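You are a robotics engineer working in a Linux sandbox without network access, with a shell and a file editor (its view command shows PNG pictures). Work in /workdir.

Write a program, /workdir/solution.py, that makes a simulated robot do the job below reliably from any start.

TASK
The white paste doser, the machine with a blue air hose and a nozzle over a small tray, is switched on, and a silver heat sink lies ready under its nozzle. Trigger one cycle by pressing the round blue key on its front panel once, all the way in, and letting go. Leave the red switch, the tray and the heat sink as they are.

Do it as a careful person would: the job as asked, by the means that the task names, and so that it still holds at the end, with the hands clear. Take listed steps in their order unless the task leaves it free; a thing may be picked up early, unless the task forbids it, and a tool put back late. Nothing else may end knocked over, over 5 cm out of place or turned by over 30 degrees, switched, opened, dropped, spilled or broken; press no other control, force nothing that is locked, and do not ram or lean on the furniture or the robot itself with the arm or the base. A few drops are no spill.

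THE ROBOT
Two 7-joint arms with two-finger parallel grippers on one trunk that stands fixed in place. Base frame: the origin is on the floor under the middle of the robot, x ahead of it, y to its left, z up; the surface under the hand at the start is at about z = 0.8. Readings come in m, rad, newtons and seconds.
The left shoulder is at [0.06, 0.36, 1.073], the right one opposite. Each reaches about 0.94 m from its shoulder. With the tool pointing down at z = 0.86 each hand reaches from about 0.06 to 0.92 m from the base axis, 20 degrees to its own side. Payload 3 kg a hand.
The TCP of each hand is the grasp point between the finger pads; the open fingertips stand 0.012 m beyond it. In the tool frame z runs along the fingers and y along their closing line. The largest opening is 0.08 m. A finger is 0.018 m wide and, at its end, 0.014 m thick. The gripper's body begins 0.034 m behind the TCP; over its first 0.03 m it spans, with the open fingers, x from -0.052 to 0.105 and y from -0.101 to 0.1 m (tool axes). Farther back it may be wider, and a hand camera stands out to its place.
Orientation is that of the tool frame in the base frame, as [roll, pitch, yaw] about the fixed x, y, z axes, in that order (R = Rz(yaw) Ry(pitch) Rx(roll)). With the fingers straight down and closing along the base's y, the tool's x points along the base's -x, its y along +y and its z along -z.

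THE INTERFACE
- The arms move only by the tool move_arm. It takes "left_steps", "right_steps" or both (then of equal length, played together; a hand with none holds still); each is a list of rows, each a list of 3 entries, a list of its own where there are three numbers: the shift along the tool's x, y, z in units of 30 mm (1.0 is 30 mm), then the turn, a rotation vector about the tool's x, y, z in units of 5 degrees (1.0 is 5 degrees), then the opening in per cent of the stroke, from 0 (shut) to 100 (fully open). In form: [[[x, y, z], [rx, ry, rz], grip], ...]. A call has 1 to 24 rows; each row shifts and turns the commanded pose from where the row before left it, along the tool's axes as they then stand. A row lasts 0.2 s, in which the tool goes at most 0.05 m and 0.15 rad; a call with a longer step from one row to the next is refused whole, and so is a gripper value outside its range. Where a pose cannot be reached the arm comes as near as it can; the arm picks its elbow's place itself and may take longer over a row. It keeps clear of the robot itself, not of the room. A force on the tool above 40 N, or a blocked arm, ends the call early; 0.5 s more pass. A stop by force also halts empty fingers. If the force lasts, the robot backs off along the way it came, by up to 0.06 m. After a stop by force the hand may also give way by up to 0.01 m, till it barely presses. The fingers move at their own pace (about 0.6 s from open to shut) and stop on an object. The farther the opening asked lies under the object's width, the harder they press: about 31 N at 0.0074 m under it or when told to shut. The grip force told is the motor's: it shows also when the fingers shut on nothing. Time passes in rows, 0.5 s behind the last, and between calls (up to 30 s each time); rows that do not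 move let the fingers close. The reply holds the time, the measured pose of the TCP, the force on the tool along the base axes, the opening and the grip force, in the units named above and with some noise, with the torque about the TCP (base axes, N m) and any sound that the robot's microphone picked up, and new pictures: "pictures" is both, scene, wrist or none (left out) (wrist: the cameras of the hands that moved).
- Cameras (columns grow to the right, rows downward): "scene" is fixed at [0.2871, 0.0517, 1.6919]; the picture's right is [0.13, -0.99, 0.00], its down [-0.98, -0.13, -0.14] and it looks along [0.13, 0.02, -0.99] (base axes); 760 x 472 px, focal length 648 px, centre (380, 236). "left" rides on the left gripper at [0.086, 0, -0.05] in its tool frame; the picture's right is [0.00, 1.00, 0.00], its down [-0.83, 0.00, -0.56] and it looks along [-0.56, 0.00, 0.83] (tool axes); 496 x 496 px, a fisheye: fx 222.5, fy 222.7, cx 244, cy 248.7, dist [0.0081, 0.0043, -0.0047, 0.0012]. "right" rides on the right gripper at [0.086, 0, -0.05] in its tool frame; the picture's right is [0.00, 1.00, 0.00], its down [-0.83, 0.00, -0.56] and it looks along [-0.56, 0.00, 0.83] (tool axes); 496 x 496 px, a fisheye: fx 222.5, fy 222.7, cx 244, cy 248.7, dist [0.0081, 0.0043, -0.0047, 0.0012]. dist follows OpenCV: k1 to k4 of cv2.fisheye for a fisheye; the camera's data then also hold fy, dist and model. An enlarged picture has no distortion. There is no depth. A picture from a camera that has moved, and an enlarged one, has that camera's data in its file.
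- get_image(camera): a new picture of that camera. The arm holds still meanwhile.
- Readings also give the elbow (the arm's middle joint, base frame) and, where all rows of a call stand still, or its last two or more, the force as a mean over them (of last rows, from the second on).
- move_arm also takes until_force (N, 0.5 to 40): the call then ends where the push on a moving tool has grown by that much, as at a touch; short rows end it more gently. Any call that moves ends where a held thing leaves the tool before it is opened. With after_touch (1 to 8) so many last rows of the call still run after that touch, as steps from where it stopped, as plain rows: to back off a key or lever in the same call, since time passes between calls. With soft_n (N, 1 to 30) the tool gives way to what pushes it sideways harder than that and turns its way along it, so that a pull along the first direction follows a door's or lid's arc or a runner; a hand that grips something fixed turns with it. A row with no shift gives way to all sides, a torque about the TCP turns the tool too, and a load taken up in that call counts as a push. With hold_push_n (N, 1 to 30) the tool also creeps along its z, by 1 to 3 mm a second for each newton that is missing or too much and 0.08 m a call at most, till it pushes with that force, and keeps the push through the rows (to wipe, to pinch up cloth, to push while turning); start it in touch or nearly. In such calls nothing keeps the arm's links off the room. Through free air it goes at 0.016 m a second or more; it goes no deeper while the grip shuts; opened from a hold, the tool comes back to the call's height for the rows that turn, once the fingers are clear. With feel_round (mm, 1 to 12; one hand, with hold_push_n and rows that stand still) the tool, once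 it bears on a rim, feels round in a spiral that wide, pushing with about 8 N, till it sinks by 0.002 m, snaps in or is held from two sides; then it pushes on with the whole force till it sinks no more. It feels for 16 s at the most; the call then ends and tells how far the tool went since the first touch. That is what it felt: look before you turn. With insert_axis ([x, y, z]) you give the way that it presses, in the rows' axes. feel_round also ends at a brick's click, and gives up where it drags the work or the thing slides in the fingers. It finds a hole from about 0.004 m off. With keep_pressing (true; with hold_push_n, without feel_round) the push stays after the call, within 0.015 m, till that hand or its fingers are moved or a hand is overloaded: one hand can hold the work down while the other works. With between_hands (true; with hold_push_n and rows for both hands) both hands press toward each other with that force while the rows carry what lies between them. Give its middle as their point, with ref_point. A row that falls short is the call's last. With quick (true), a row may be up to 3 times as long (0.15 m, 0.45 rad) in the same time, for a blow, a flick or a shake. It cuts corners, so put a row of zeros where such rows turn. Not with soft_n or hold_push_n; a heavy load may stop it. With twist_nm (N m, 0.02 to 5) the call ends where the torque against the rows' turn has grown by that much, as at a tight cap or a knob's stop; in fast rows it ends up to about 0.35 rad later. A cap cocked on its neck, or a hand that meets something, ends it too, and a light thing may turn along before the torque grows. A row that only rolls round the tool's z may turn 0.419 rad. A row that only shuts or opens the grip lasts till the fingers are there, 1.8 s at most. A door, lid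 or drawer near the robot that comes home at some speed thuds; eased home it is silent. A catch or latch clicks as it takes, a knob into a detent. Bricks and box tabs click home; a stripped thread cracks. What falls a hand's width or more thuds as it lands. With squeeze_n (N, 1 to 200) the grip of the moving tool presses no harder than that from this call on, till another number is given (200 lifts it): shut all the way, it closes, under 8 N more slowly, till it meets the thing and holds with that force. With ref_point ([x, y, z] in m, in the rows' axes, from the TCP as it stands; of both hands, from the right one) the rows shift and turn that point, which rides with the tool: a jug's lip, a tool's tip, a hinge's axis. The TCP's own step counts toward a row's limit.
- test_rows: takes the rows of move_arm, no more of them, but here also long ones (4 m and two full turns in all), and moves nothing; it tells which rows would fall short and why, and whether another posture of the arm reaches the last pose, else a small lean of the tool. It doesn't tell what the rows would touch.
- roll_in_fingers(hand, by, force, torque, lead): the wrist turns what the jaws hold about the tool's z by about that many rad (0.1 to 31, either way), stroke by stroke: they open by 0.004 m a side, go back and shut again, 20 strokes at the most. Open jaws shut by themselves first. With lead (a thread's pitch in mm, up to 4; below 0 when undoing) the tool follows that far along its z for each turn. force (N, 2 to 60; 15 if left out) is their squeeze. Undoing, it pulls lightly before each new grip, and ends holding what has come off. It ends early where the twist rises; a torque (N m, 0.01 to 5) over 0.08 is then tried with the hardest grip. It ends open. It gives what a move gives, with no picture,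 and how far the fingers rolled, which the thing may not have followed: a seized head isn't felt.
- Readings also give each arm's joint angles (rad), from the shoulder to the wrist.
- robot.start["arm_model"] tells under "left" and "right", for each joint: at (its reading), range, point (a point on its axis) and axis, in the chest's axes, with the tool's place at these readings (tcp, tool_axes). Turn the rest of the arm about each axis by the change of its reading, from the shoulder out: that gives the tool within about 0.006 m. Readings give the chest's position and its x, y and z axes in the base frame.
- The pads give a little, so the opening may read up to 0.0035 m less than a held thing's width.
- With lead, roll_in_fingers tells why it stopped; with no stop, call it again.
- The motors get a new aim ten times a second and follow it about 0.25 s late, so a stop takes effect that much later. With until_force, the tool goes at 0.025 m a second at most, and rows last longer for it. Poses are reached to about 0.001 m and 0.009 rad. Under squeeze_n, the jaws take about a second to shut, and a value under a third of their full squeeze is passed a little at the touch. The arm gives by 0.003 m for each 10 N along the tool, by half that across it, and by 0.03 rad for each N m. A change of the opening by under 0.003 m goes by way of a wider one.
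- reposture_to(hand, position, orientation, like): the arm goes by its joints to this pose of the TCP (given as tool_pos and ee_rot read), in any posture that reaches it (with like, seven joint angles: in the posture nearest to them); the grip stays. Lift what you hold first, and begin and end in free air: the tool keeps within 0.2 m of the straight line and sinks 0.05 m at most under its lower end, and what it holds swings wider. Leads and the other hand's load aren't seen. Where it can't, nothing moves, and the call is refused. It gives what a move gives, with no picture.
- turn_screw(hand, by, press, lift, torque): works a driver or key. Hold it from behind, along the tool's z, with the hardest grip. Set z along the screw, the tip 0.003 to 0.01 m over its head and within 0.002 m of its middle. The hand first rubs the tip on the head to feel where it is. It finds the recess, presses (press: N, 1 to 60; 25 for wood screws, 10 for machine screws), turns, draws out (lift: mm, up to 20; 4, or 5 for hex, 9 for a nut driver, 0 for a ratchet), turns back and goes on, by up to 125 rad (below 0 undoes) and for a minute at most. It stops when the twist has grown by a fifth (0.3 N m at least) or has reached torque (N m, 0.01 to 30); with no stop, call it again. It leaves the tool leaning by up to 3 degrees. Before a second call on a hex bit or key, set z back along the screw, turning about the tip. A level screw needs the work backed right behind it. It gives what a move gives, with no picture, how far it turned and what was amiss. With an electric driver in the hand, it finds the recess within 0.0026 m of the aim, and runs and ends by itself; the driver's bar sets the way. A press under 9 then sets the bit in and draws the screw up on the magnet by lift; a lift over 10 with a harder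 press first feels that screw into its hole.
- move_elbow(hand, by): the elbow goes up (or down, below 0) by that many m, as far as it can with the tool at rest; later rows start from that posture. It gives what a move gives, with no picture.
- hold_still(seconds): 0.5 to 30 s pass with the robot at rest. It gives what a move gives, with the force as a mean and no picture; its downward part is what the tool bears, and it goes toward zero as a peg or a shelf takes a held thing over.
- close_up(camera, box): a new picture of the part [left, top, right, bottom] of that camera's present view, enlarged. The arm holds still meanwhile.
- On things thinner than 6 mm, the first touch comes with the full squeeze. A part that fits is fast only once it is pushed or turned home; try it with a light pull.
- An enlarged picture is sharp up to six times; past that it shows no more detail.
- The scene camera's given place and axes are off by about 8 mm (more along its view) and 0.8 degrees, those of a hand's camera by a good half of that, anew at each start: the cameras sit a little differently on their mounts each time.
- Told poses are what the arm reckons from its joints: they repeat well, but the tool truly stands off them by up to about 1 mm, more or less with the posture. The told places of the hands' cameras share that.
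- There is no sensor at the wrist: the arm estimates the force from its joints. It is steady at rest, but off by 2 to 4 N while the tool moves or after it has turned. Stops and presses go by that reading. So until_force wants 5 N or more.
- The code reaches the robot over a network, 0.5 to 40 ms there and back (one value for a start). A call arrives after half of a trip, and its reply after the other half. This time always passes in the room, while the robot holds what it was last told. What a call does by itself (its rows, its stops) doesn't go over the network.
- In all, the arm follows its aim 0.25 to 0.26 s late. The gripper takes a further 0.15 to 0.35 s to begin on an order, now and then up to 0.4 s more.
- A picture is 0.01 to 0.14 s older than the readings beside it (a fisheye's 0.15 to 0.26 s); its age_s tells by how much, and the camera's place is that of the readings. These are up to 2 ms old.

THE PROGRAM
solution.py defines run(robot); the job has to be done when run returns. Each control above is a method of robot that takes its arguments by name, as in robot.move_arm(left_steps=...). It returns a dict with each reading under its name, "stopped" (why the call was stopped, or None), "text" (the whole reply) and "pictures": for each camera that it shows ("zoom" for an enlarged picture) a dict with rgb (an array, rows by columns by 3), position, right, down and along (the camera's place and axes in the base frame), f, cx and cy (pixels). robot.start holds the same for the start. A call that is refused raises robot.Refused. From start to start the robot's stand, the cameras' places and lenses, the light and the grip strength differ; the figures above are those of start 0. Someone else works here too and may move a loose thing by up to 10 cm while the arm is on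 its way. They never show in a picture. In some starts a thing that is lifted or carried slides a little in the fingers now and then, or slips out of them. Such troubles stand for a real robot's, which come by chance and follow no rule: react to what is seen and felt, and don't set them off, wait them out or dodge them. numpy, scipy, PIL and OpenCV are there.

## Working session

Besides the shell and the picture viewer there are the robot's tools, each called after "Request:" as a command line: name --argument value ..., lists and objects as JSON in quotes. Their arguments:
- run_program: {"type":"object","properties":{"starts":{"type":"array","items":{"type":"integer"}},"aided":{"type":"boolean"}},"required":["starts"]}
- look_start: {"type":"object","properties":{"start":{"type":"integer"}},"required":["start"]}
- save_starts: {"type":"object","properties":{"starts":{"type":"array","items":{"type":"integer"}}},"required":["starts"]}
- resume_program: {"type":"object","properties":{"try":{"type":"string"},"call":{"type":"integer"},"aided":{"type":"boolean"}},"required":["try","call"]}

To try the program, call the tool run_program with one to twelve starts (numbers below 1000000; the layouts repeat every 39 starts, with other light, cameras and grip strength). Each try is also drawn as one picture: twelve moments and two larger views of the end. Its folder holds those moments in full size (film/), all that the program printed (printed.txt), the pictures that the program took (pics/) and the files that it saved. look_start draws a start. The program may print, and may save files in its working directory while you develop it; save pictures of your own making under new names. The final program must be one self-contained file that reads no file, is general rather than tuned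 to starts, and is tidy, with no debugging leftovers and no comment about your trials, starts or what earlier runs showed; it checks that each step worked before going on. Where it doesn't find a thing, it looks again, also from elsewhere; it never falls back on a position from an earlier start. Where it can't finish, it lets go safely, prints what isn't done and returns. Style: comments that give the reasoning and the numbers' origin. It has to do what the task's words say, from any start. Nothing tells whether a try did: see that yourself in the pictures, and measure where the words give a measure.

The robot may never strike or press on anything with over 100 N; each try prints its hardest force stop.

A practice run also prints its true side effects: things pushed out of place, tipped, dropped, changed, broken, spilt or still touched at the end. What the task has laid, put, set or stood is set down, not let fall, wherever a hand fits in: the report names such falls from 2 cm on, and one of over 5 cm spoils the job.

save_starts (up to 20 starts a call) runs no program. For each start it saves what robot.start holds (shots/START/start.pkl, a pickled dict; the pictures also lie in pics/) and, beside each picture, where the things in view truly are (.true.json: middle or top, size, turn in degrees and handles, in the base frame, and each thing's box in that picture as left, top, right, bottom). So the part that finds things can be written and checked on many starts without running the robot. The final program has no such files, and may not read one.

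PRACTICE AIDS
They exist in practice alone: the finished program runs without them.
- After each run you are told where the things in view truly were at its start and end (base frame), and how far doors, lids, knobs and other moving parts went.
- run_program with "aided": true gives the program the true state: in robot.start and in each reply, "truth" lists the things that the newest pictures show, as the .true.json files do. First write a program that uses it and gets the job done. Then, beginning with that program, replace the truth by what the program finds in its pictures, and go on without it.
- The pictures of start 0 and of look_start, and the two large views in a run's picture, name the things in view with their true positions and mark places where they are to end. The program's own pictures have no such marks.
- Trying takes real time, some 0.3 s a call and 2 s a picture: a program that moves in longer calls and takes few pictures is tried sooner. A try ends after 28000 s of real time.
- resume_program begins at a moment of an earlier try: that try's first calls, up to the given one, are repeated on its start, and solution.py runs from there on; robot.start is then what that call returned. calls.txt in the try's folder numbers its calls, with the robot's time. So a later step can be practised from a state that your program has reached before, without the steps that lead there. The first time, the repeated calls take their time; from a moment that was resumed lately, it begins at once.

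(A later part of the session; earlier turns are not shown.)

```bash
cd /workdir && cmp solution.py main.py && ls runs | grep '^024' && ls runs/$(ls runs | grep '^024' | head -1) runs/$(ls runs | grep '^024' | head -1)/pics && cat solution.py
```

```text
024_start214514
024_start253538
024_start292517
024_start331503
024_start370515
024_start409522
024_start448537
024_start487501
024_start526528
024_start565530
024_start604510
024_start643527
runs/024_start214514:
calls.txt
film
film.png
pics
printed.txt
solution.py

runs/024_start214514/pics:
000_left.json
000_left.png
000_right.json
000_right.png
000_scene.json
000_scene.png
012_left.json
012_left.png
015_left.json
015_left.png
019_left.json
019_left.png
022_left.json
022_left.png
023_zoom.json
023_zoom.png
024_zoom.json
024_zoom.png
028_left.json
028_left.png
029_zoom.json
029_zoom.png
030_zoom.json
030_zoom.png
033_left.json
033_left.png
034_zoom.json
034_zoom.png
035_zoom.json
035_zoom.png
040_left.json
040_left.png
045_left.json
045_left.png
"""Press the paste doser's round blue key once, all the way in, and let go.

The key sits on an upright black panel 5 cm over the bench, with the red switch to its right
and the tray's handle jutting out above it. The left hand comes at it from the front, with
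shut fingers and its camera on top. That camera finds the key, and the fingertips in its view
tell how the camera really sits on its mount.

Lengths are in m. "Panel axes" are: into the panel, to the left, up.
"""
from itertools import product

import cv2
import numpy as np
from scipy.optimize import least_squares
from scipy.spatial.transform import Rotation

# The doser's make, as measured in pictures; places are in panel axes from the key's face.
KEY_RADIUS = 0.011
KEY_LENGTH = 0.0105             # how far the key stands out of its collar
KEY_TRAVEL = 0.005
SWITCH_GAP = 0.048              # to the middle of the red switch
DOSE_LAMP = [0.009, -0.032, 0.029]      # glows amber while paste flows

# The shut fingertips, in tool axes, as the hand camera sees them and as they touch.
FINGER_TOP = 0.009              # half of a finger's 0.018 width
TIPS_WIDTH = 0.0263             # across both tips
PADS_WIDTH = 0.0165             # across the two black pads between them
TIPS_SEEN_END = 0.009           # where their top face curves out of sight
LEADING_EDGE = [0.008, 0.0, 0.012]      # the upper front edge, which meets the key

# Dipped by 28 degrees, the gripper's underside (0.052 under the fingers) passes 0.018 over
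# the bench, and the tray's handle lies in the gap between palm and camera, 0.015 from the palm.
PRESS_DIP = np.radians(28)
AIM_HIGH = 0.002                # the tips' face lies under their edge, so high misses cost less
STAND_OFF = 0.02
PRESS_STRIDE = 0.0015           # per row, 7 mm/s: the key's stop is hard, and speed makes a jolt
# The key's spring takes 3 N, which holds the arm back by 0.0015, and the force reading is some
# 4 N off. So only the key's stop gives both this push and this lag behind the aim.
STOP_FORCE = 9.0
STOP_LAG = 0.003
GUARD_FORCE = 25.0              # well over a good press, well under anything harmful

# Places near the chest, which the bench's machines don't reach to. 1.10 is over their decks.
TRAVEL_HEIGHT = 1.10
RIGHT_PARK = [0.40, -0.40, 1.12]
LEFT_TURN = [0.38, 0.15, 1.12]
# From the arm model: pointing ahead with the wrist joint above the tool, off the bench.
WRIST_UP = [1.3, -0.3, -0.35, 2.75, -1.85, 1.0, -0.7]
# Where to look from: TCP and heading in degrees. The first three see all that is ahead and
# lie 0.07 or more apart, for depth; the others look to the sides and round the tray's handle.
LOOKOUTS = [([0.38, 0.06, 1.00], 0), ([0.38, -0.06, 0.98], 0), ([0.38, -0.14, 0.98], 10),
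            ([0.34, 0.00, 0.96], 0), ([0.40, -0.08, 1.02], -25), ([0.42, 0.16, 1.00], 25),
            ([0.42, 0.04, 0.98], 25)]
LOOK_DIP = np.radians(20)
CLEAR_OF_PANEL = [-0.15, -0.02, 0.13]   # TCP in panel axes, with the whole front in view


class CannotFinish(Exception):
    """A step failed its check; the text says which."""


# ---------------------------------------------------------------- geometry

def panel_axes(heading):
    return Rotation.from_euler("z", heading).as_matrix()


def pointing(heading, dip):
    """Tool axes with the fingers along the heading, dipped, and the camera (tool x) on top."""
    level = np.array([[0.0, 0.0, 1.0], [0.0, -1.0, 0.0], [1.0, 0.0, 0.0]])
    return Rotation.from_euler("ZY", [heading, dip]).as_matrix() @ level


def project(pic, points):
    """Pixels of base-frame points, in a fisheye picture or an enlarged (pinhole) one."""
    offset = np.asarray(points) - pic["position"]
    x, y, z = (offset @ pic[axis] for axis in ("right", "down", "along"))
    if pic.get("model") == "fisheye":
        radius = np.maximum(np.hypot(x, y), 1e-9)
        angle = np.arctan2(radius, z)
        scale = angle * np.polyval([*pic["dist"][::-1], 1.0], angle ** 2) / radius
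    else:
        scale = 1.0 / z
    return np.stack([pic["cx"] + pic["f"] * scale * x,
                     pic["cy"] + pic.get("fy", pic["f"]) * scale * y], axis=-1)


def ray(pic, pixel):
    """Unit direction, in the base frame, of a pixel of a fisheye picture."""
    matrix = np.array([[pic["f"], 0, pic["cx"]], [0, pic["fy"], pic["cy"]], [0, 0, 1.0]])
    x, y = cv2.fisheye.undistortPoints(np.array([[pixel]], float), matrix,
                                       np.array(pic["dist"], float))[0, 0]
    direction = x * pic["right"] + y * pic["down"] + pic["along"]
    return direction / np.linalg.norm(direction)


def sample(pic, grid):
    """The picture's colours at a grid of base-frame points."""
    pixels = project(pic, grid).astype(np.float32)
    return cv2.remap(pic["rgb"], pixels, None, cv2.INTER_LINEAR,
                     borderMode=cv2.BORDER_REPLICATE).astype(np.float32)


def meet(origins, directions):
    """The point nearest to all rays, and by how much the worst of them misses it."""
    across = [np.eye(3) - np.outer(d, d) for d in directions]
    point = np.linalg.lstsq(sum(across), sum(a @ o for a, o in zip(across, origins)),
                            rcond=None)[0]
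    return point, max(np.linalg.norm(a @ (point - o)) for a, o in zip(across, origins))


# ---------------------------------------------------------------- seeing

def white_gains(rgb):
    """Channel gains that undo a colour cast: the light things in view (hand, doser) are grey."""
    lightness = rgb.min(axis=2)
    # The hand's own body fills a sixth of its picture; the very lightest pixels may be clipped.
    low, high = np.percentile(lightness, [85, 97])
    white = rgb[(lightness >= low) & (lightness <= high)].mean(axis=0) + 1.0
    return white[1] / white


def blue_mask(rgb):
    """Ratios of channels outlast dim light; the teal mat has more green than blue."""
    red, green, blue = cv2.split(cv2.GaussianBlur(rgb.astype(np.float32), (0, 0), 0.8))
    return (blue > 1.2 * green + 6) & (blue > 1.5 * red + 6)


def red_mask(rgb):
    red, green, blue = cv2.split(cv2.GaussianBlur(rgb.astype(np.float32), (0, 0), 0.8))
    return (red > 1.5 * green + 10) & (red > 1.5 * blue + 10)


def blobs(mask, min_area):
    """The mask's connected patches, each as an array of (column, row)."""
    count, labels, stats, _ = cv2.connectedComponentsWithStats(mask.astype(np.uint8))
    return [np.argwhere(labels == i)[:, ::-1] for i in range(1, count)
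            if stats[i, cv2.CC_STAT_AREA] >= min_area]


def key_candidates(pic):
    """Blue patches with a red one of like size beside them: (blue ray, red ray, blue's angle).

    The red neighbour tells the key from the air hose, the cloth and the circuit board.
    """
    found = []
    for blue, red in product(blobs(blue_mask(pic["rgb"]), 12), blobs(red_mask(pic["rgb"]), 12)):
        width = 2 * np.sqrt(len(blue) / np.pi)
        gap = np.linalg.norm(blue.mean(0) - red.mean(0))
        # Seen squarely, the gap is 2.2 key widths and the switch has twice the key's area.
        if width < gap < 4.5 * width and 0.5 < len(red) / len(blue) < 6:
            found.append((ray(pic, blue.mean(0)), ray(pic, red.mean(0)), width / pic["f"]))
    return found


def match_key(view_a, view_b):
    """Key and switch in space from two (picture, candidates), if their measures fit the doser's."""
    origins = [view_a[0]["position"], view_b[0]["position"]]
    for a, b in product(view_a[1], view_b[1]):
        key, key_miss = meet(origins, [a[0], b[0]])
        switch, switch_miss = meet(origins, [a[1], b[1]])
        widths = [seen[2] * (key - origin) @ seen[0] for seen, origin in zip((a, b), origins)]
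        # At arm's length a pixel is 0.0025: these allow about two for a middle, five for a rim.
        if (a[0] @ b[0] < np.cos(np.radians(8))         # enough parallax for depth
                and max(key_miss, switch_miss) < 0.005
                and all(abs(width - 2 * KEY_RADIUS) < 0.012 for width in widths)
                and abs(np.linalg.norm(key - switch) - SWITCH_GAP) < 0.01
                and abs(key[2] - switch[2]) < 0.012):
            return key, switch
    return None


def panel_heading(pic, key, guess):
    """The heading into the panel, within 25 degrees of the guess.

    Level edges (the panel's rims, the handle, the tray) keep their direction when the picture
    is laid on a level plane, so averaging along the true direction leaves them sharpest.
    """
    into, left = np.mgrid[-0.03:0.09:0.001, -0.06:0.16:0.002]
    grid = np.stack([into, left, np.zeros_like(into)], axis=-1)

    def sharpness(heading):
        profile = sample(pic, key + grid @ panel_axes(heading).T).mean(axis=(1, 2))
        return np.sum(np.diff(profile) ** 2)

    return max(guess + np.radians(np.arange(-25, 25, 0.5)), key=sharpness)


def camera_shift(pic, tcp, axes):
    """How far the hand camera sits from its told place (tool axes), or None if unclear.

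    Laid on the plane of the fingers' top faces, the picture shows light tip, black pads,
    light tip. A shifted camera only scales and slides that pattern, which gives the shift.
    """
    step = 0.0001
    z, y = np.mgrid[0.04:-0.025:-step, -0.035:0.035:step]
    plane = tcp + np.stack([np.full_like(y, FINGER_TOP), y, z], axis=-1) @ axes.T
    # The weakest channel is high only on the grey fingers, not on the coloured mat.
    slope = np.gradient(cv2.GaussianBlur(sample(pic, plane).min(axis=2), (0, 0), 2), axis=1)

    # The pads' two long edges, within a quarter of their true distance from each other.
    columns = slope.mean(axis=0)
    apart = y[0][None, :] - y[0][:, None]
    score = np.where(abs(apart / PADS_WIDTH - 1) < 0.25, columns[None, :] - columns[:, None], 0)
    first, second = np.unravel_index(score.argmax(), score.shape)
    reach = round((TIPS_WIDTH - PADS_WIDTH) / step)
    if first < reach // 2 or second > len(columns) - reach // 2:
        return None

    # Those edges begin at the tips' end; 3 to 12 mm behind it the outer edges run straight.
    strength = (slope[:, second - 3:second + 4] - slope[:, first - 3:first + 4]).mean(axis=1)
    end = np.argmax(strength > 0.5 * np.percentile(strength, 90))
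    columns = slope[end + 30:end + 120].mean(axis=0)
    begin = max(first - reach, 0)
    low = y[0, begin + columns[begin:first].argmax()]
    high = y[0, second + columns[second:second + reach].argmin()]
    scale, pad_scale = (high - low) / TIPS_WIDTH, apart[first, second] / PADS_WIDTH
    if abs(scale - pad_scale) > 0.04:
        return None

    told = (pic["position"] - tcp) @ axes
    seen = np.array([FINGER_TOP, (low + high) / 2, z[end, 0]])
    shift = [FINGER_TOP, 0.0, TIPS_SEEN_END] - (seen - told) / ((scale + pad_scale) / 2) - told
    return shift if np.linalg.norm(shift) < 0.025 else None     # five times the usual error


def fit_key(pics, guess, heading):
    """The middle of the key's face from its outlines in enlarged pictures, or None.

    A cylinder along the heading is fitted so that it reaches as far as the blue patch does in
    every direction of every picture. A robust loss shrugs off a corner hidden by the handle.
    """
    angles = np.linspace(0, 2 * np.pi, 48, endpoint=False)
    circle = np.column_stack([np.cos(angles), np.sin(angles)])
    outlines = []
    for pic in pics:
        patches = blobs(blue_mask(pic["rgb"]), 500)
        if patches:
            outlines.append((pic, (max(patches, key=len) @ circle.T).max(axis=0)))
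    if len(outlines) < 2:
        return None
    axes = panel_axes(heading)

    def misfit_mm(unknowns):
        face, radius, length = unknowns[:3], unknowns[3], unknowns[4]
        rim = face + radius * circle @ axes[:, 1:].T
        rims = np.vstack([rim, rim + length * axes[:, 0]])
        return np.concatenate([((project(pic, rims) @ circle.T).max(axis=0) - outline)
                               * 1000 * np.linalg.norm(guess - pic["position"]) / pic["f"]
                               for pic, outline in outlines])

    fit = least_squares(misfit_mm, [*guess, KEY_RADIUS, KEY_LENGTH], x_scale=0.001,
                        loss="soft_l1", f_scale=0.3)
    is_key = abs(fit.x[3] - KEY_RADIUS) < 0.002 and abs(fit.x[4] - KEY_LENGTH) < 0.003
    return fit.x[:3] if is_key and np.median(abs(fit.fun)) < 0.8 else None


def dose_lamp_lit(pic, key, heading):
    """Whether the dose lamp glows: a small white-hot patch at its place, in an amber halo."""
    lamp = key + panel_axes(heading) @ DOSE_LAMP
    pixels_per_m = pic["f"] / np.linalg.norm(lamp - pic["position"])
    rgb = pic["rgb"]
    for patch in blobs(rgb[..., :2].min(axis=2) > 200, 10):
        # The lamp is 0.006 wide. Allowing three times the camera's usual error takes in the
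        # green power lamp too, so the halo's colour decides.
        if (np.linalg.norm(patch.mean(0) - project(pic, lamp)) < 0.016 * pixels_per_m
                and 0.003 < np.sqrt(len(patch)) / pixels_per_m < 0.012):
            core = np.zeros(rgb.shape[:2], np.uint8)
            core[patch[:, 1], patch[:, 0]] = 1
            red, green, blue = rgb[cv2.dilate(core, np.ones((9, 9), np.uint8)) > core].mean(axis=0)
            if red > 1.1 * green and red > 1.25 * blue:
                return True
    return False


# ---------------------------------------------------------------- moving

class Arms:
    """Straight moves in base-frame terms, and pictures; keeps the newest readings."""

    GRIP = {"left": 0, "right": 100}    # the left fingers shut to one firm tip

    def __init__(self, robot):
        self.robot = robot
        self.now = robot.start
        self.gains = np.ones(3)

    def pose(self, hand="left"):
        return (np.array(self.now[hand + "_tool_pos"]),
                Rotation.from_euler("xyz", self.now[hand + "_ee_rot"]).as_matrix())

    def rows(self, shift, axes=None, hand="left", stride=0.04):
        """Rows for a base-frame shift and a turn to axes, under 0.05 m and 0.15 rad each."""
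        begin = self.pose(hand)[1]
        turn = np.zeros(3) if axes is None else Rotation.from_matrix(begin.T @ axes).as_rotvec()
        count = int(max(np.linalg.norm(shift) / stride, np.linalg.norm(turn) / 0.12)) + 1
        rows = []
        for i in range(count):
            then = begin @ Rotation.from_rotvec(turn * i / count).as_matrix()
            rows.append([(shift @ then / count / 0.03).tolist(),
                         (np.degrees(turn) / count / 5).tolist(), self.GRIP[hand]])
        return rows

    def play(self, rows, hand="left", **options):
        for first in range(0, len(rows), 24):
            self.now = self.robot.move_arm(**{hand + "_steps": rows[first:first + 24]}, **options)
            if self.now["stopped"]:
                break
        return self.now

    def go(self, place, axes=None, hand="left", **options):
        """Move through free air, and check that the hand got there; at a touch, back off."""
        shift = place - self.pose(hand)[0]
        stopped = self.play(self.rows(shift, axes, hand), hand, **options)["stopped"]
        if stopped:
            self.play(self.rows(-0.03 * shift / max(np.linalg.norm(shift), 0.03), hand=hand), hand)
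            raise CannotFinish(f"the {hand} hand met something: {stopped}")
        reached, reached_axes = self.pose(hand)
        askew = 0.0 if axes is None else Rotation.from_matrix(reached_axes.T @ axes).magnitude()
        if np.linalg.norm(reached - place) > 0.015 or askew > 0.06:
            raise CannotFinish(f"the {hand} hand does not reach {np.round(place, 3)}")

    def balanced(self, pic):
        return dict(pic, rgb=np.clip(pic["rgb"] * self.gains, 0, 255).astype(np.uint8))

    def look(self):
        """A picture from the left hand at rest: it is up to 0.26 s older than its pose."""
        self.now = self.robot.hold_still(seconds=0.5)
        pic = self.robot.get_image(camera="left")["pictures"]["left"]
        self.gains = white_gains(pic["rgb"])
        return self.balanced(pic)

    def enlarge(self, pic, point, half):
        """An enlarged picture of the present view, half pixels to each side of a point."""
        size = np.array(pic["rgb"].shape[1::-1])
        column, row = np.clip(project(pic, point), half, size - half).astype(int).tolist()
        box = [column - half, row - half, column + half, row + half]
        return self.balanced(self.robot.close_up(camera="left", box=box)["pictures"]["zoom"])


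# ---------------------------------------------------------------- the job

def get_ready(arms):
    """Park the right hand, and turn the left one to point ahead, both well short of the bench."""
    for hand, place in (("right", RIGHT_PARK), ("left", LEFT_TURN)):
        x, y, z = arms.pose(hand)[0]
        # Up, then straight back: a hand may start beside the doser's tall column.
        arms.go([x, y, max(z, TRAVEL_HEIGHT)], hand=hand)
        arms.go([min(x, place[0] + 0.04), y, place[2]], hand=hand)
        arms.go(place, hand=hand)
    place, heading = LOOKOUTS[0]
    angles = Rotation.from_matrix(pointing(np.radians(heading), LOOK_DIP)).as_euler("xyz")
    arms.now = arms.robot.reposture_to(hand="left", position=place,
                                       orientation=angles.tolist(), like=WRIST_UP)
    # The other postures for this pose differ by half a turn of a joint.
    if arms.now["stopped"] or max(abs(np.subtract(arms.now["left_joint angles"], WRIST_UP))) > 1.2:
        raise CannotFinish("the left arm did not come to its pressing posture")
    if arms.now["left_grip_width"] > 0.003:
        raise CannotFinish("the left fingers did not shut")


def find_key(arms):
    """The key's rough place and the panel's heading, from as many lookouts as it takes."""
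    views = []
    for place, heading in LOOKOUTS:
        arms.go(place, pointing(np.radians(heading), LOOK_DIP))
        pic = arms.look()
        view = (pic, key_candidates(pic))
        for earlier in views:
            match = match_key(earlier, view)
            if match:
                key, switch = match
                # These two give the heading to some 10 degrees. The panel's edges give it to
                # one or two, but only from near by, where they aren't seen at a grazing angle.
                heading = np.arctan2(switch[0] - key[0], key[1] - switch[1])
                arms.go(key + panel_axes(heading) @ CLEAR_OF_PANEL, pointing(heading, LOOK_DIP))
                heading = panel_heading(arms.look(), key, heading)
                return key - panel_axes(heading)[:, 0] * KEY_LENGTH / 2, heading
        views.append(view)
    raise CannotFinish("no blue key beside a red switch is in view")


def measure_key(arms, key, heading):
    """The middle of the key's face to about 0.002, from close by, or None if unclear."""
    # TCP places in panel axes. From the key's right and from low down the handle hides nothing,
    # and 0.09 back the hand stays clear of it even if the rough place is 0.03 off.
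    views = [[-0.10, -0.08, 0.045], [-0.13, 0.03, 0.035], [-0.09, -0.02, 0.025],
             [-0.13, -0.05, 0.035], [-0.11, 0.0, 0.025], [-0.09, -0.06, 0.035]]
    axes, tool = panel_axes(heading), pointing(heading, PRESS_DIP)
    close_ups, shifts = [], []
    for view in views:
        arms.go(key + axes @ view, tool)
        pic = arms.look()
        tcp, tool_now = arms.pose()
        close_ups.append(arms.enlarge(pic, key, 70))
        shift = camera_shift(arms.enlarge(pic, tcp + FINGER_TOP * tool_now[:, 0], 80),
                             tcp, tool_now)
        if shift is not None:
            shifts.append(shift)
        if len(close_ups) < 3 or len(shifts) < 2:
            continue
        face = fit_key(close_ups[-3:], key, heading)
        shift = np.median(shifts, axis=0)
        if face is not None and np.sum(np.linalg.norm(shifts - shift, axis=1) < 0.002) >= 2:
            # All views share one tool direction, so the key is off just as the camera is.
            return face + tool @ shift
    return None


def press_key(arms, key, heading):
    """One stroke in to the stop and out again. Returns (dosed, met the key's own stop)."""
    into = panel_axes(heading)[:, 0]
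    tool = pointing(heading, PRESS_DIP)
    touch = key + [0.0, 0.0, AIM_HIGH] - tool @ LEADING_EDGE
    # Down to the key's height while still short of the handle, then level in under it.
    arms.go(touch - 3 * STAND_OFF * into, tool, until_force=15)
    arms.go(touch - STAND_OFF * into, tool, until_force=15)
    arms.now = arms.robot.hold_still(seconds=0.5)
    free_force = np.array(arms.now["left_force"])

    # Paste flows as long as the key is held, so the stroke aims to be done in one call.
    # Arm and stop yield 0.4 mm for each newton, so 0.005 past the stop makes about 13 N.
    aimed, aim = (arms.pose()[0] - touch) @ into, KEY_TRAVEL + 0.005
    rest = [[0.0] * 3, [0.0] * 3, Arms.GRIP["left"]]
    dosed = firm = False
    try:
        for _ in range(4):
            reply = arms.play(arms.rows((aim - aimed) * into, stride=PRESS_STRIDE) + [rest],
                              until_force=GUARD_FORCE, pictures="wrist")
            depth = (arms.pose()[0] - touch) @ into
            flowing = dose_lamp_lit(arms.balanced(reply["pictures"]["left"]), key, heading)
            dosed = dosed or flowing or "click" in str(reply.get("heard"))
            if reply["stopped"]:
                # The hand has given way. Pushing on is the same press only if paste still flows.
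                if not flowing:
                    break
                aimed = depth
                continue
            push = (free_force - reply["left_force"]) @ into
            firm = push > STOP_FORCE and aim - depth > STOP_LAG
            if firm:
                break
            aimed, aim = aim, aim + STOP_LAG
    finally:
        arms.play(arms.rows(-4 * STAND_OFF * into, stride=0.02))
    # The depth is good to 0.003; a stop at the key's face or on the panel would be 0.005 off.
    return dosed, firm and abs(depth - KEY_TRAVEL) < 0.0035


def withdraw(arms, key, heading):
    """Take the hand well away from the doser, and see that the key came out again."""
    axes = panel_axes(heading)
    arms.go(key + axes @ [-0.11, -0.02, 0.03])
    still_dosing = dose_lamp_lit(arms.look(), key, heading)
    arms.go(key + axes @ CLEAR_OF_PANEL)
    if still_dosing:
        raise CannotFinish("the key was let go, but the dose lamp is still lit")


def run(robot):
    arms = Arms(robot)
    dosed = False
    try:
        get_ready(arms)
        # A second round, from a fresh look, only if the first brought neither click nor lamp.
        for _ in range(2):
            rough, heading = find_key(arms)
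            key = measure_key(arms, rough, heading)
            if key is None:
                arms.go(rough + panel_axes(heading) @ CLEAR_OF_PANEL)
                continue
            dosed, bottomed = press_key(arms, key, heading)
            withdraw(arms, key, heading)
            if dosed:
                break
        if key is None:
            raise CannotFinish("the key's place could not be measured well enough to press it")
        if not dosed:
            raise CannotFinish("pushing brought neither a click nor the dose lamp")
        if not bottomed:
            raise CannotFinish("the key's stop was not felt where it should be")
        print("Done: the blue key was pressed once, to its stop, and let go.")
    except (CannotFinish, robot.Refused) as trouble:
        print("A cycle was triggered, but" if dosed else "Not done, no cycle triggered:", trouble)
```

```bash
cd /workdir && python3 - <<'E'
import glob
from PIL import Image, ImageDraw
ds=sorted(glob.glob('runs/024_*'))
W=330
im=Image.new('RGB',(W*6,W*4))
for i,d in enumerate(ds):
    ps=sorted(glob.glob(d+'/pics/*left.png'))[-2:]
    for j,p in enumerate(ps):
        t=Image.open(p).convert('RGB').resize((W,W))
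        ImageDraw.Draw(t).text((4,4),d.split('/')[-1]+(' pressed' if j==0 else ' after'),fill=(255,255,0))
        im.paste(t,(((i%3)*2+j)*W,(i//3)*W))
im.save('/tmp/m024.png')
for d in ds:
    print(d, open(d+'/printed.txt').read().strip().splitlines()[-2:])
E
```

```text
runs/024_start214514 ['Done: the blue key was pressed once, to its stop, and let go.']
runs/024_start253538 ['Done: the blue key was pressed once, to its stop, and let go.']
runs/024_start292517 ['Done: the blue key was pressed once, to its stop, and let go.']
runs/024_start331503 ['Done: the blue key was pressed once, to its stop, and let go.']
runs/024_start370515 ['Done: the blue key was pressed once, to its stop, and let go.']
runs/024_start409522 ['Done: the blue key was pressed once, to its stop, and let go.']
runs/024_start448537 ['Done: the blue key was pressed once, to its stop, and let go.']
runs/024_start487501 ['Done: the blue key was pressed once, to its stop, and let go.']
runs/024_start526528 ['Done: the blue key was pressed once, to its stop, and let go.']
runs/024_start565530 ['Done: the blue key was pressed once, to its stop, and let go.']
runs/024_start604510 ['Done: the blue key was pressed once, to its stop, and let go.']
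runs/024_start643527 ['Done: the blue key was pressed once, to its stop, and let go.']
```

View /tmp/m024.png

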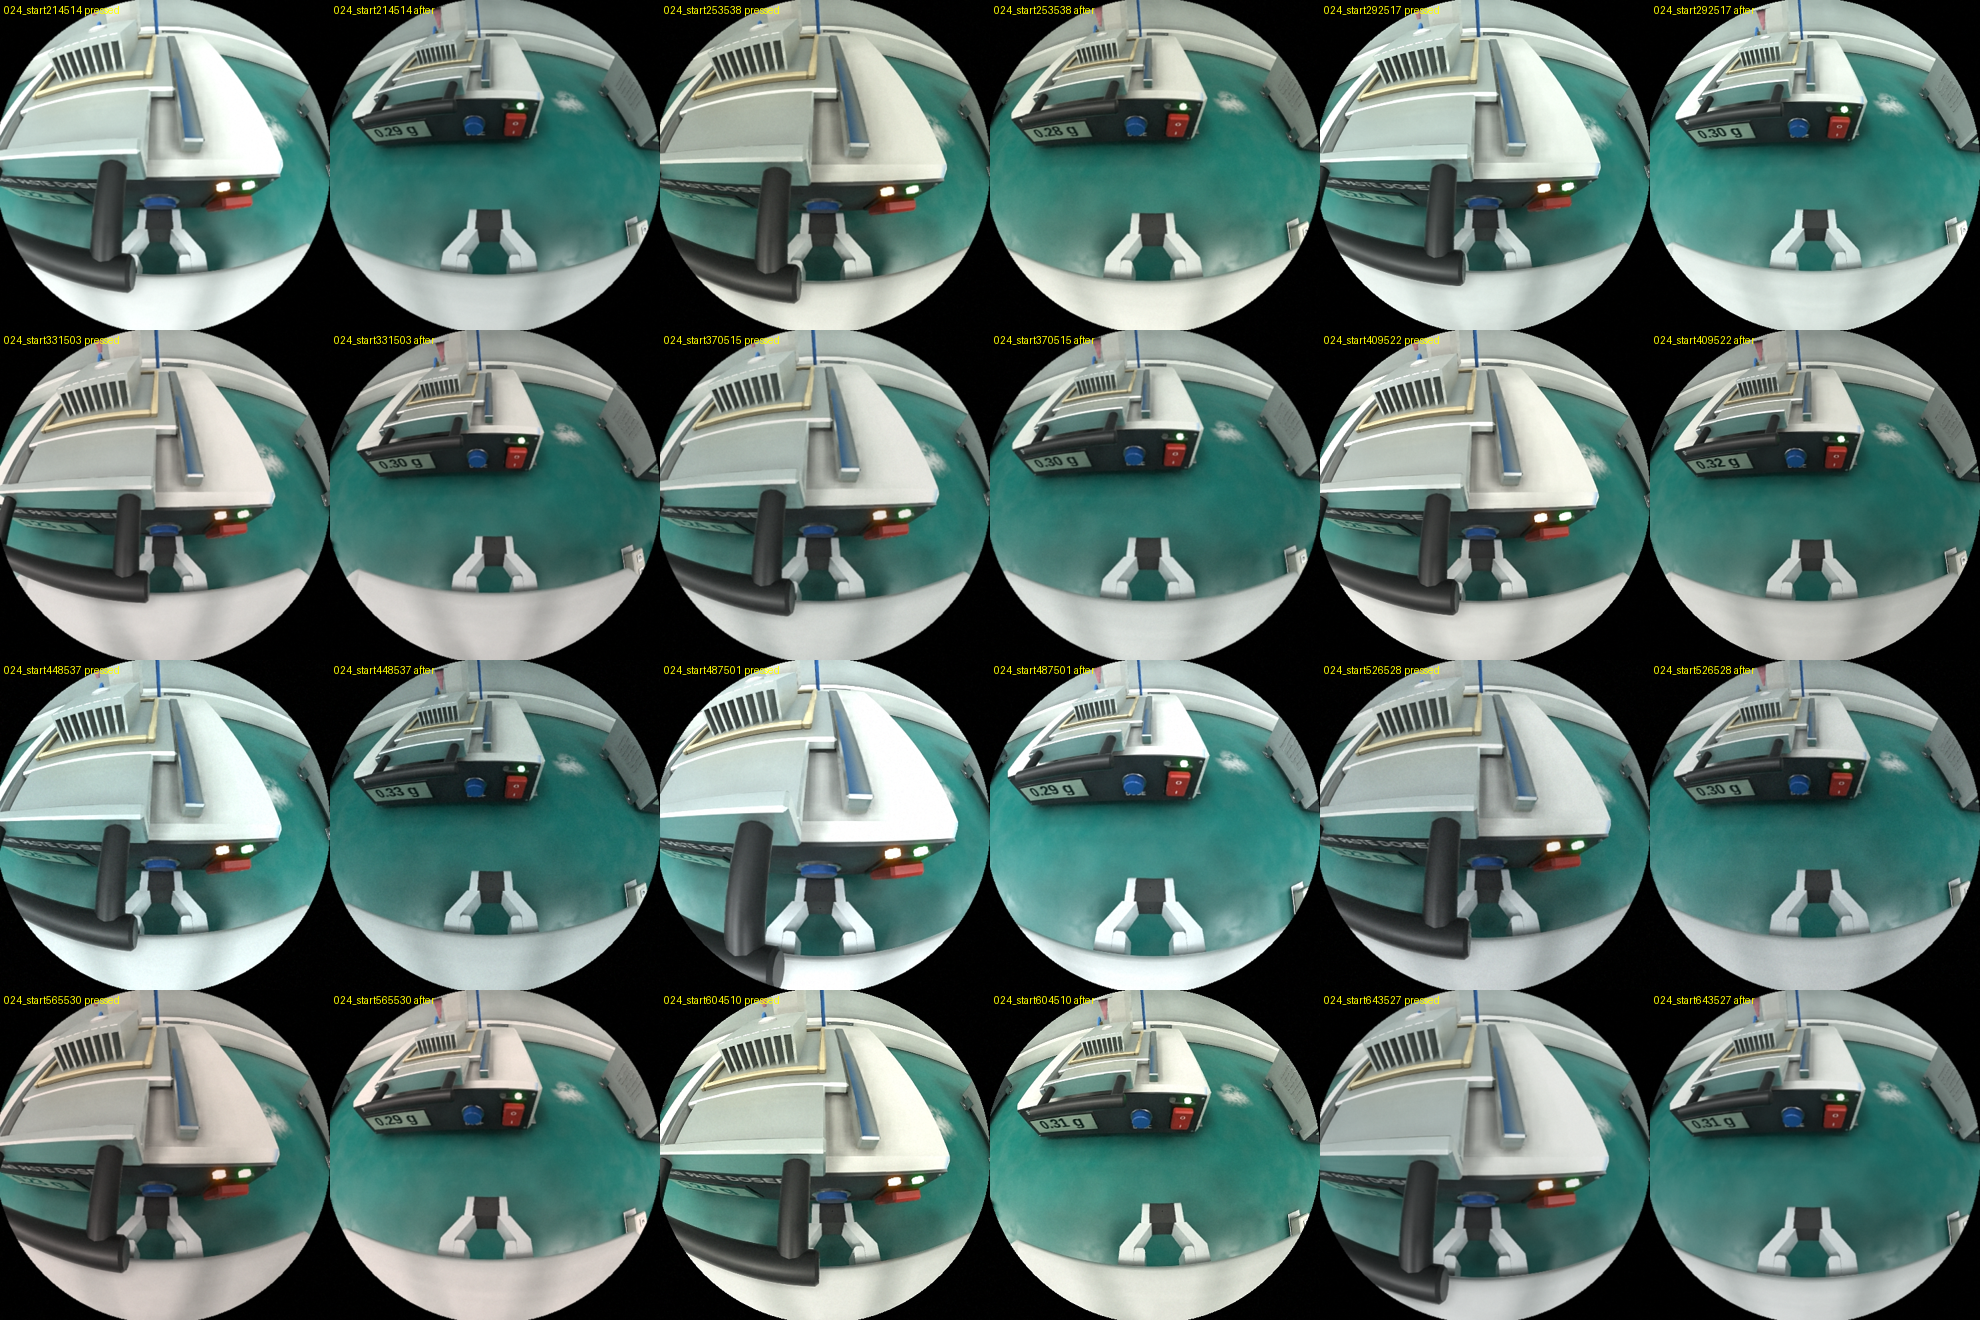

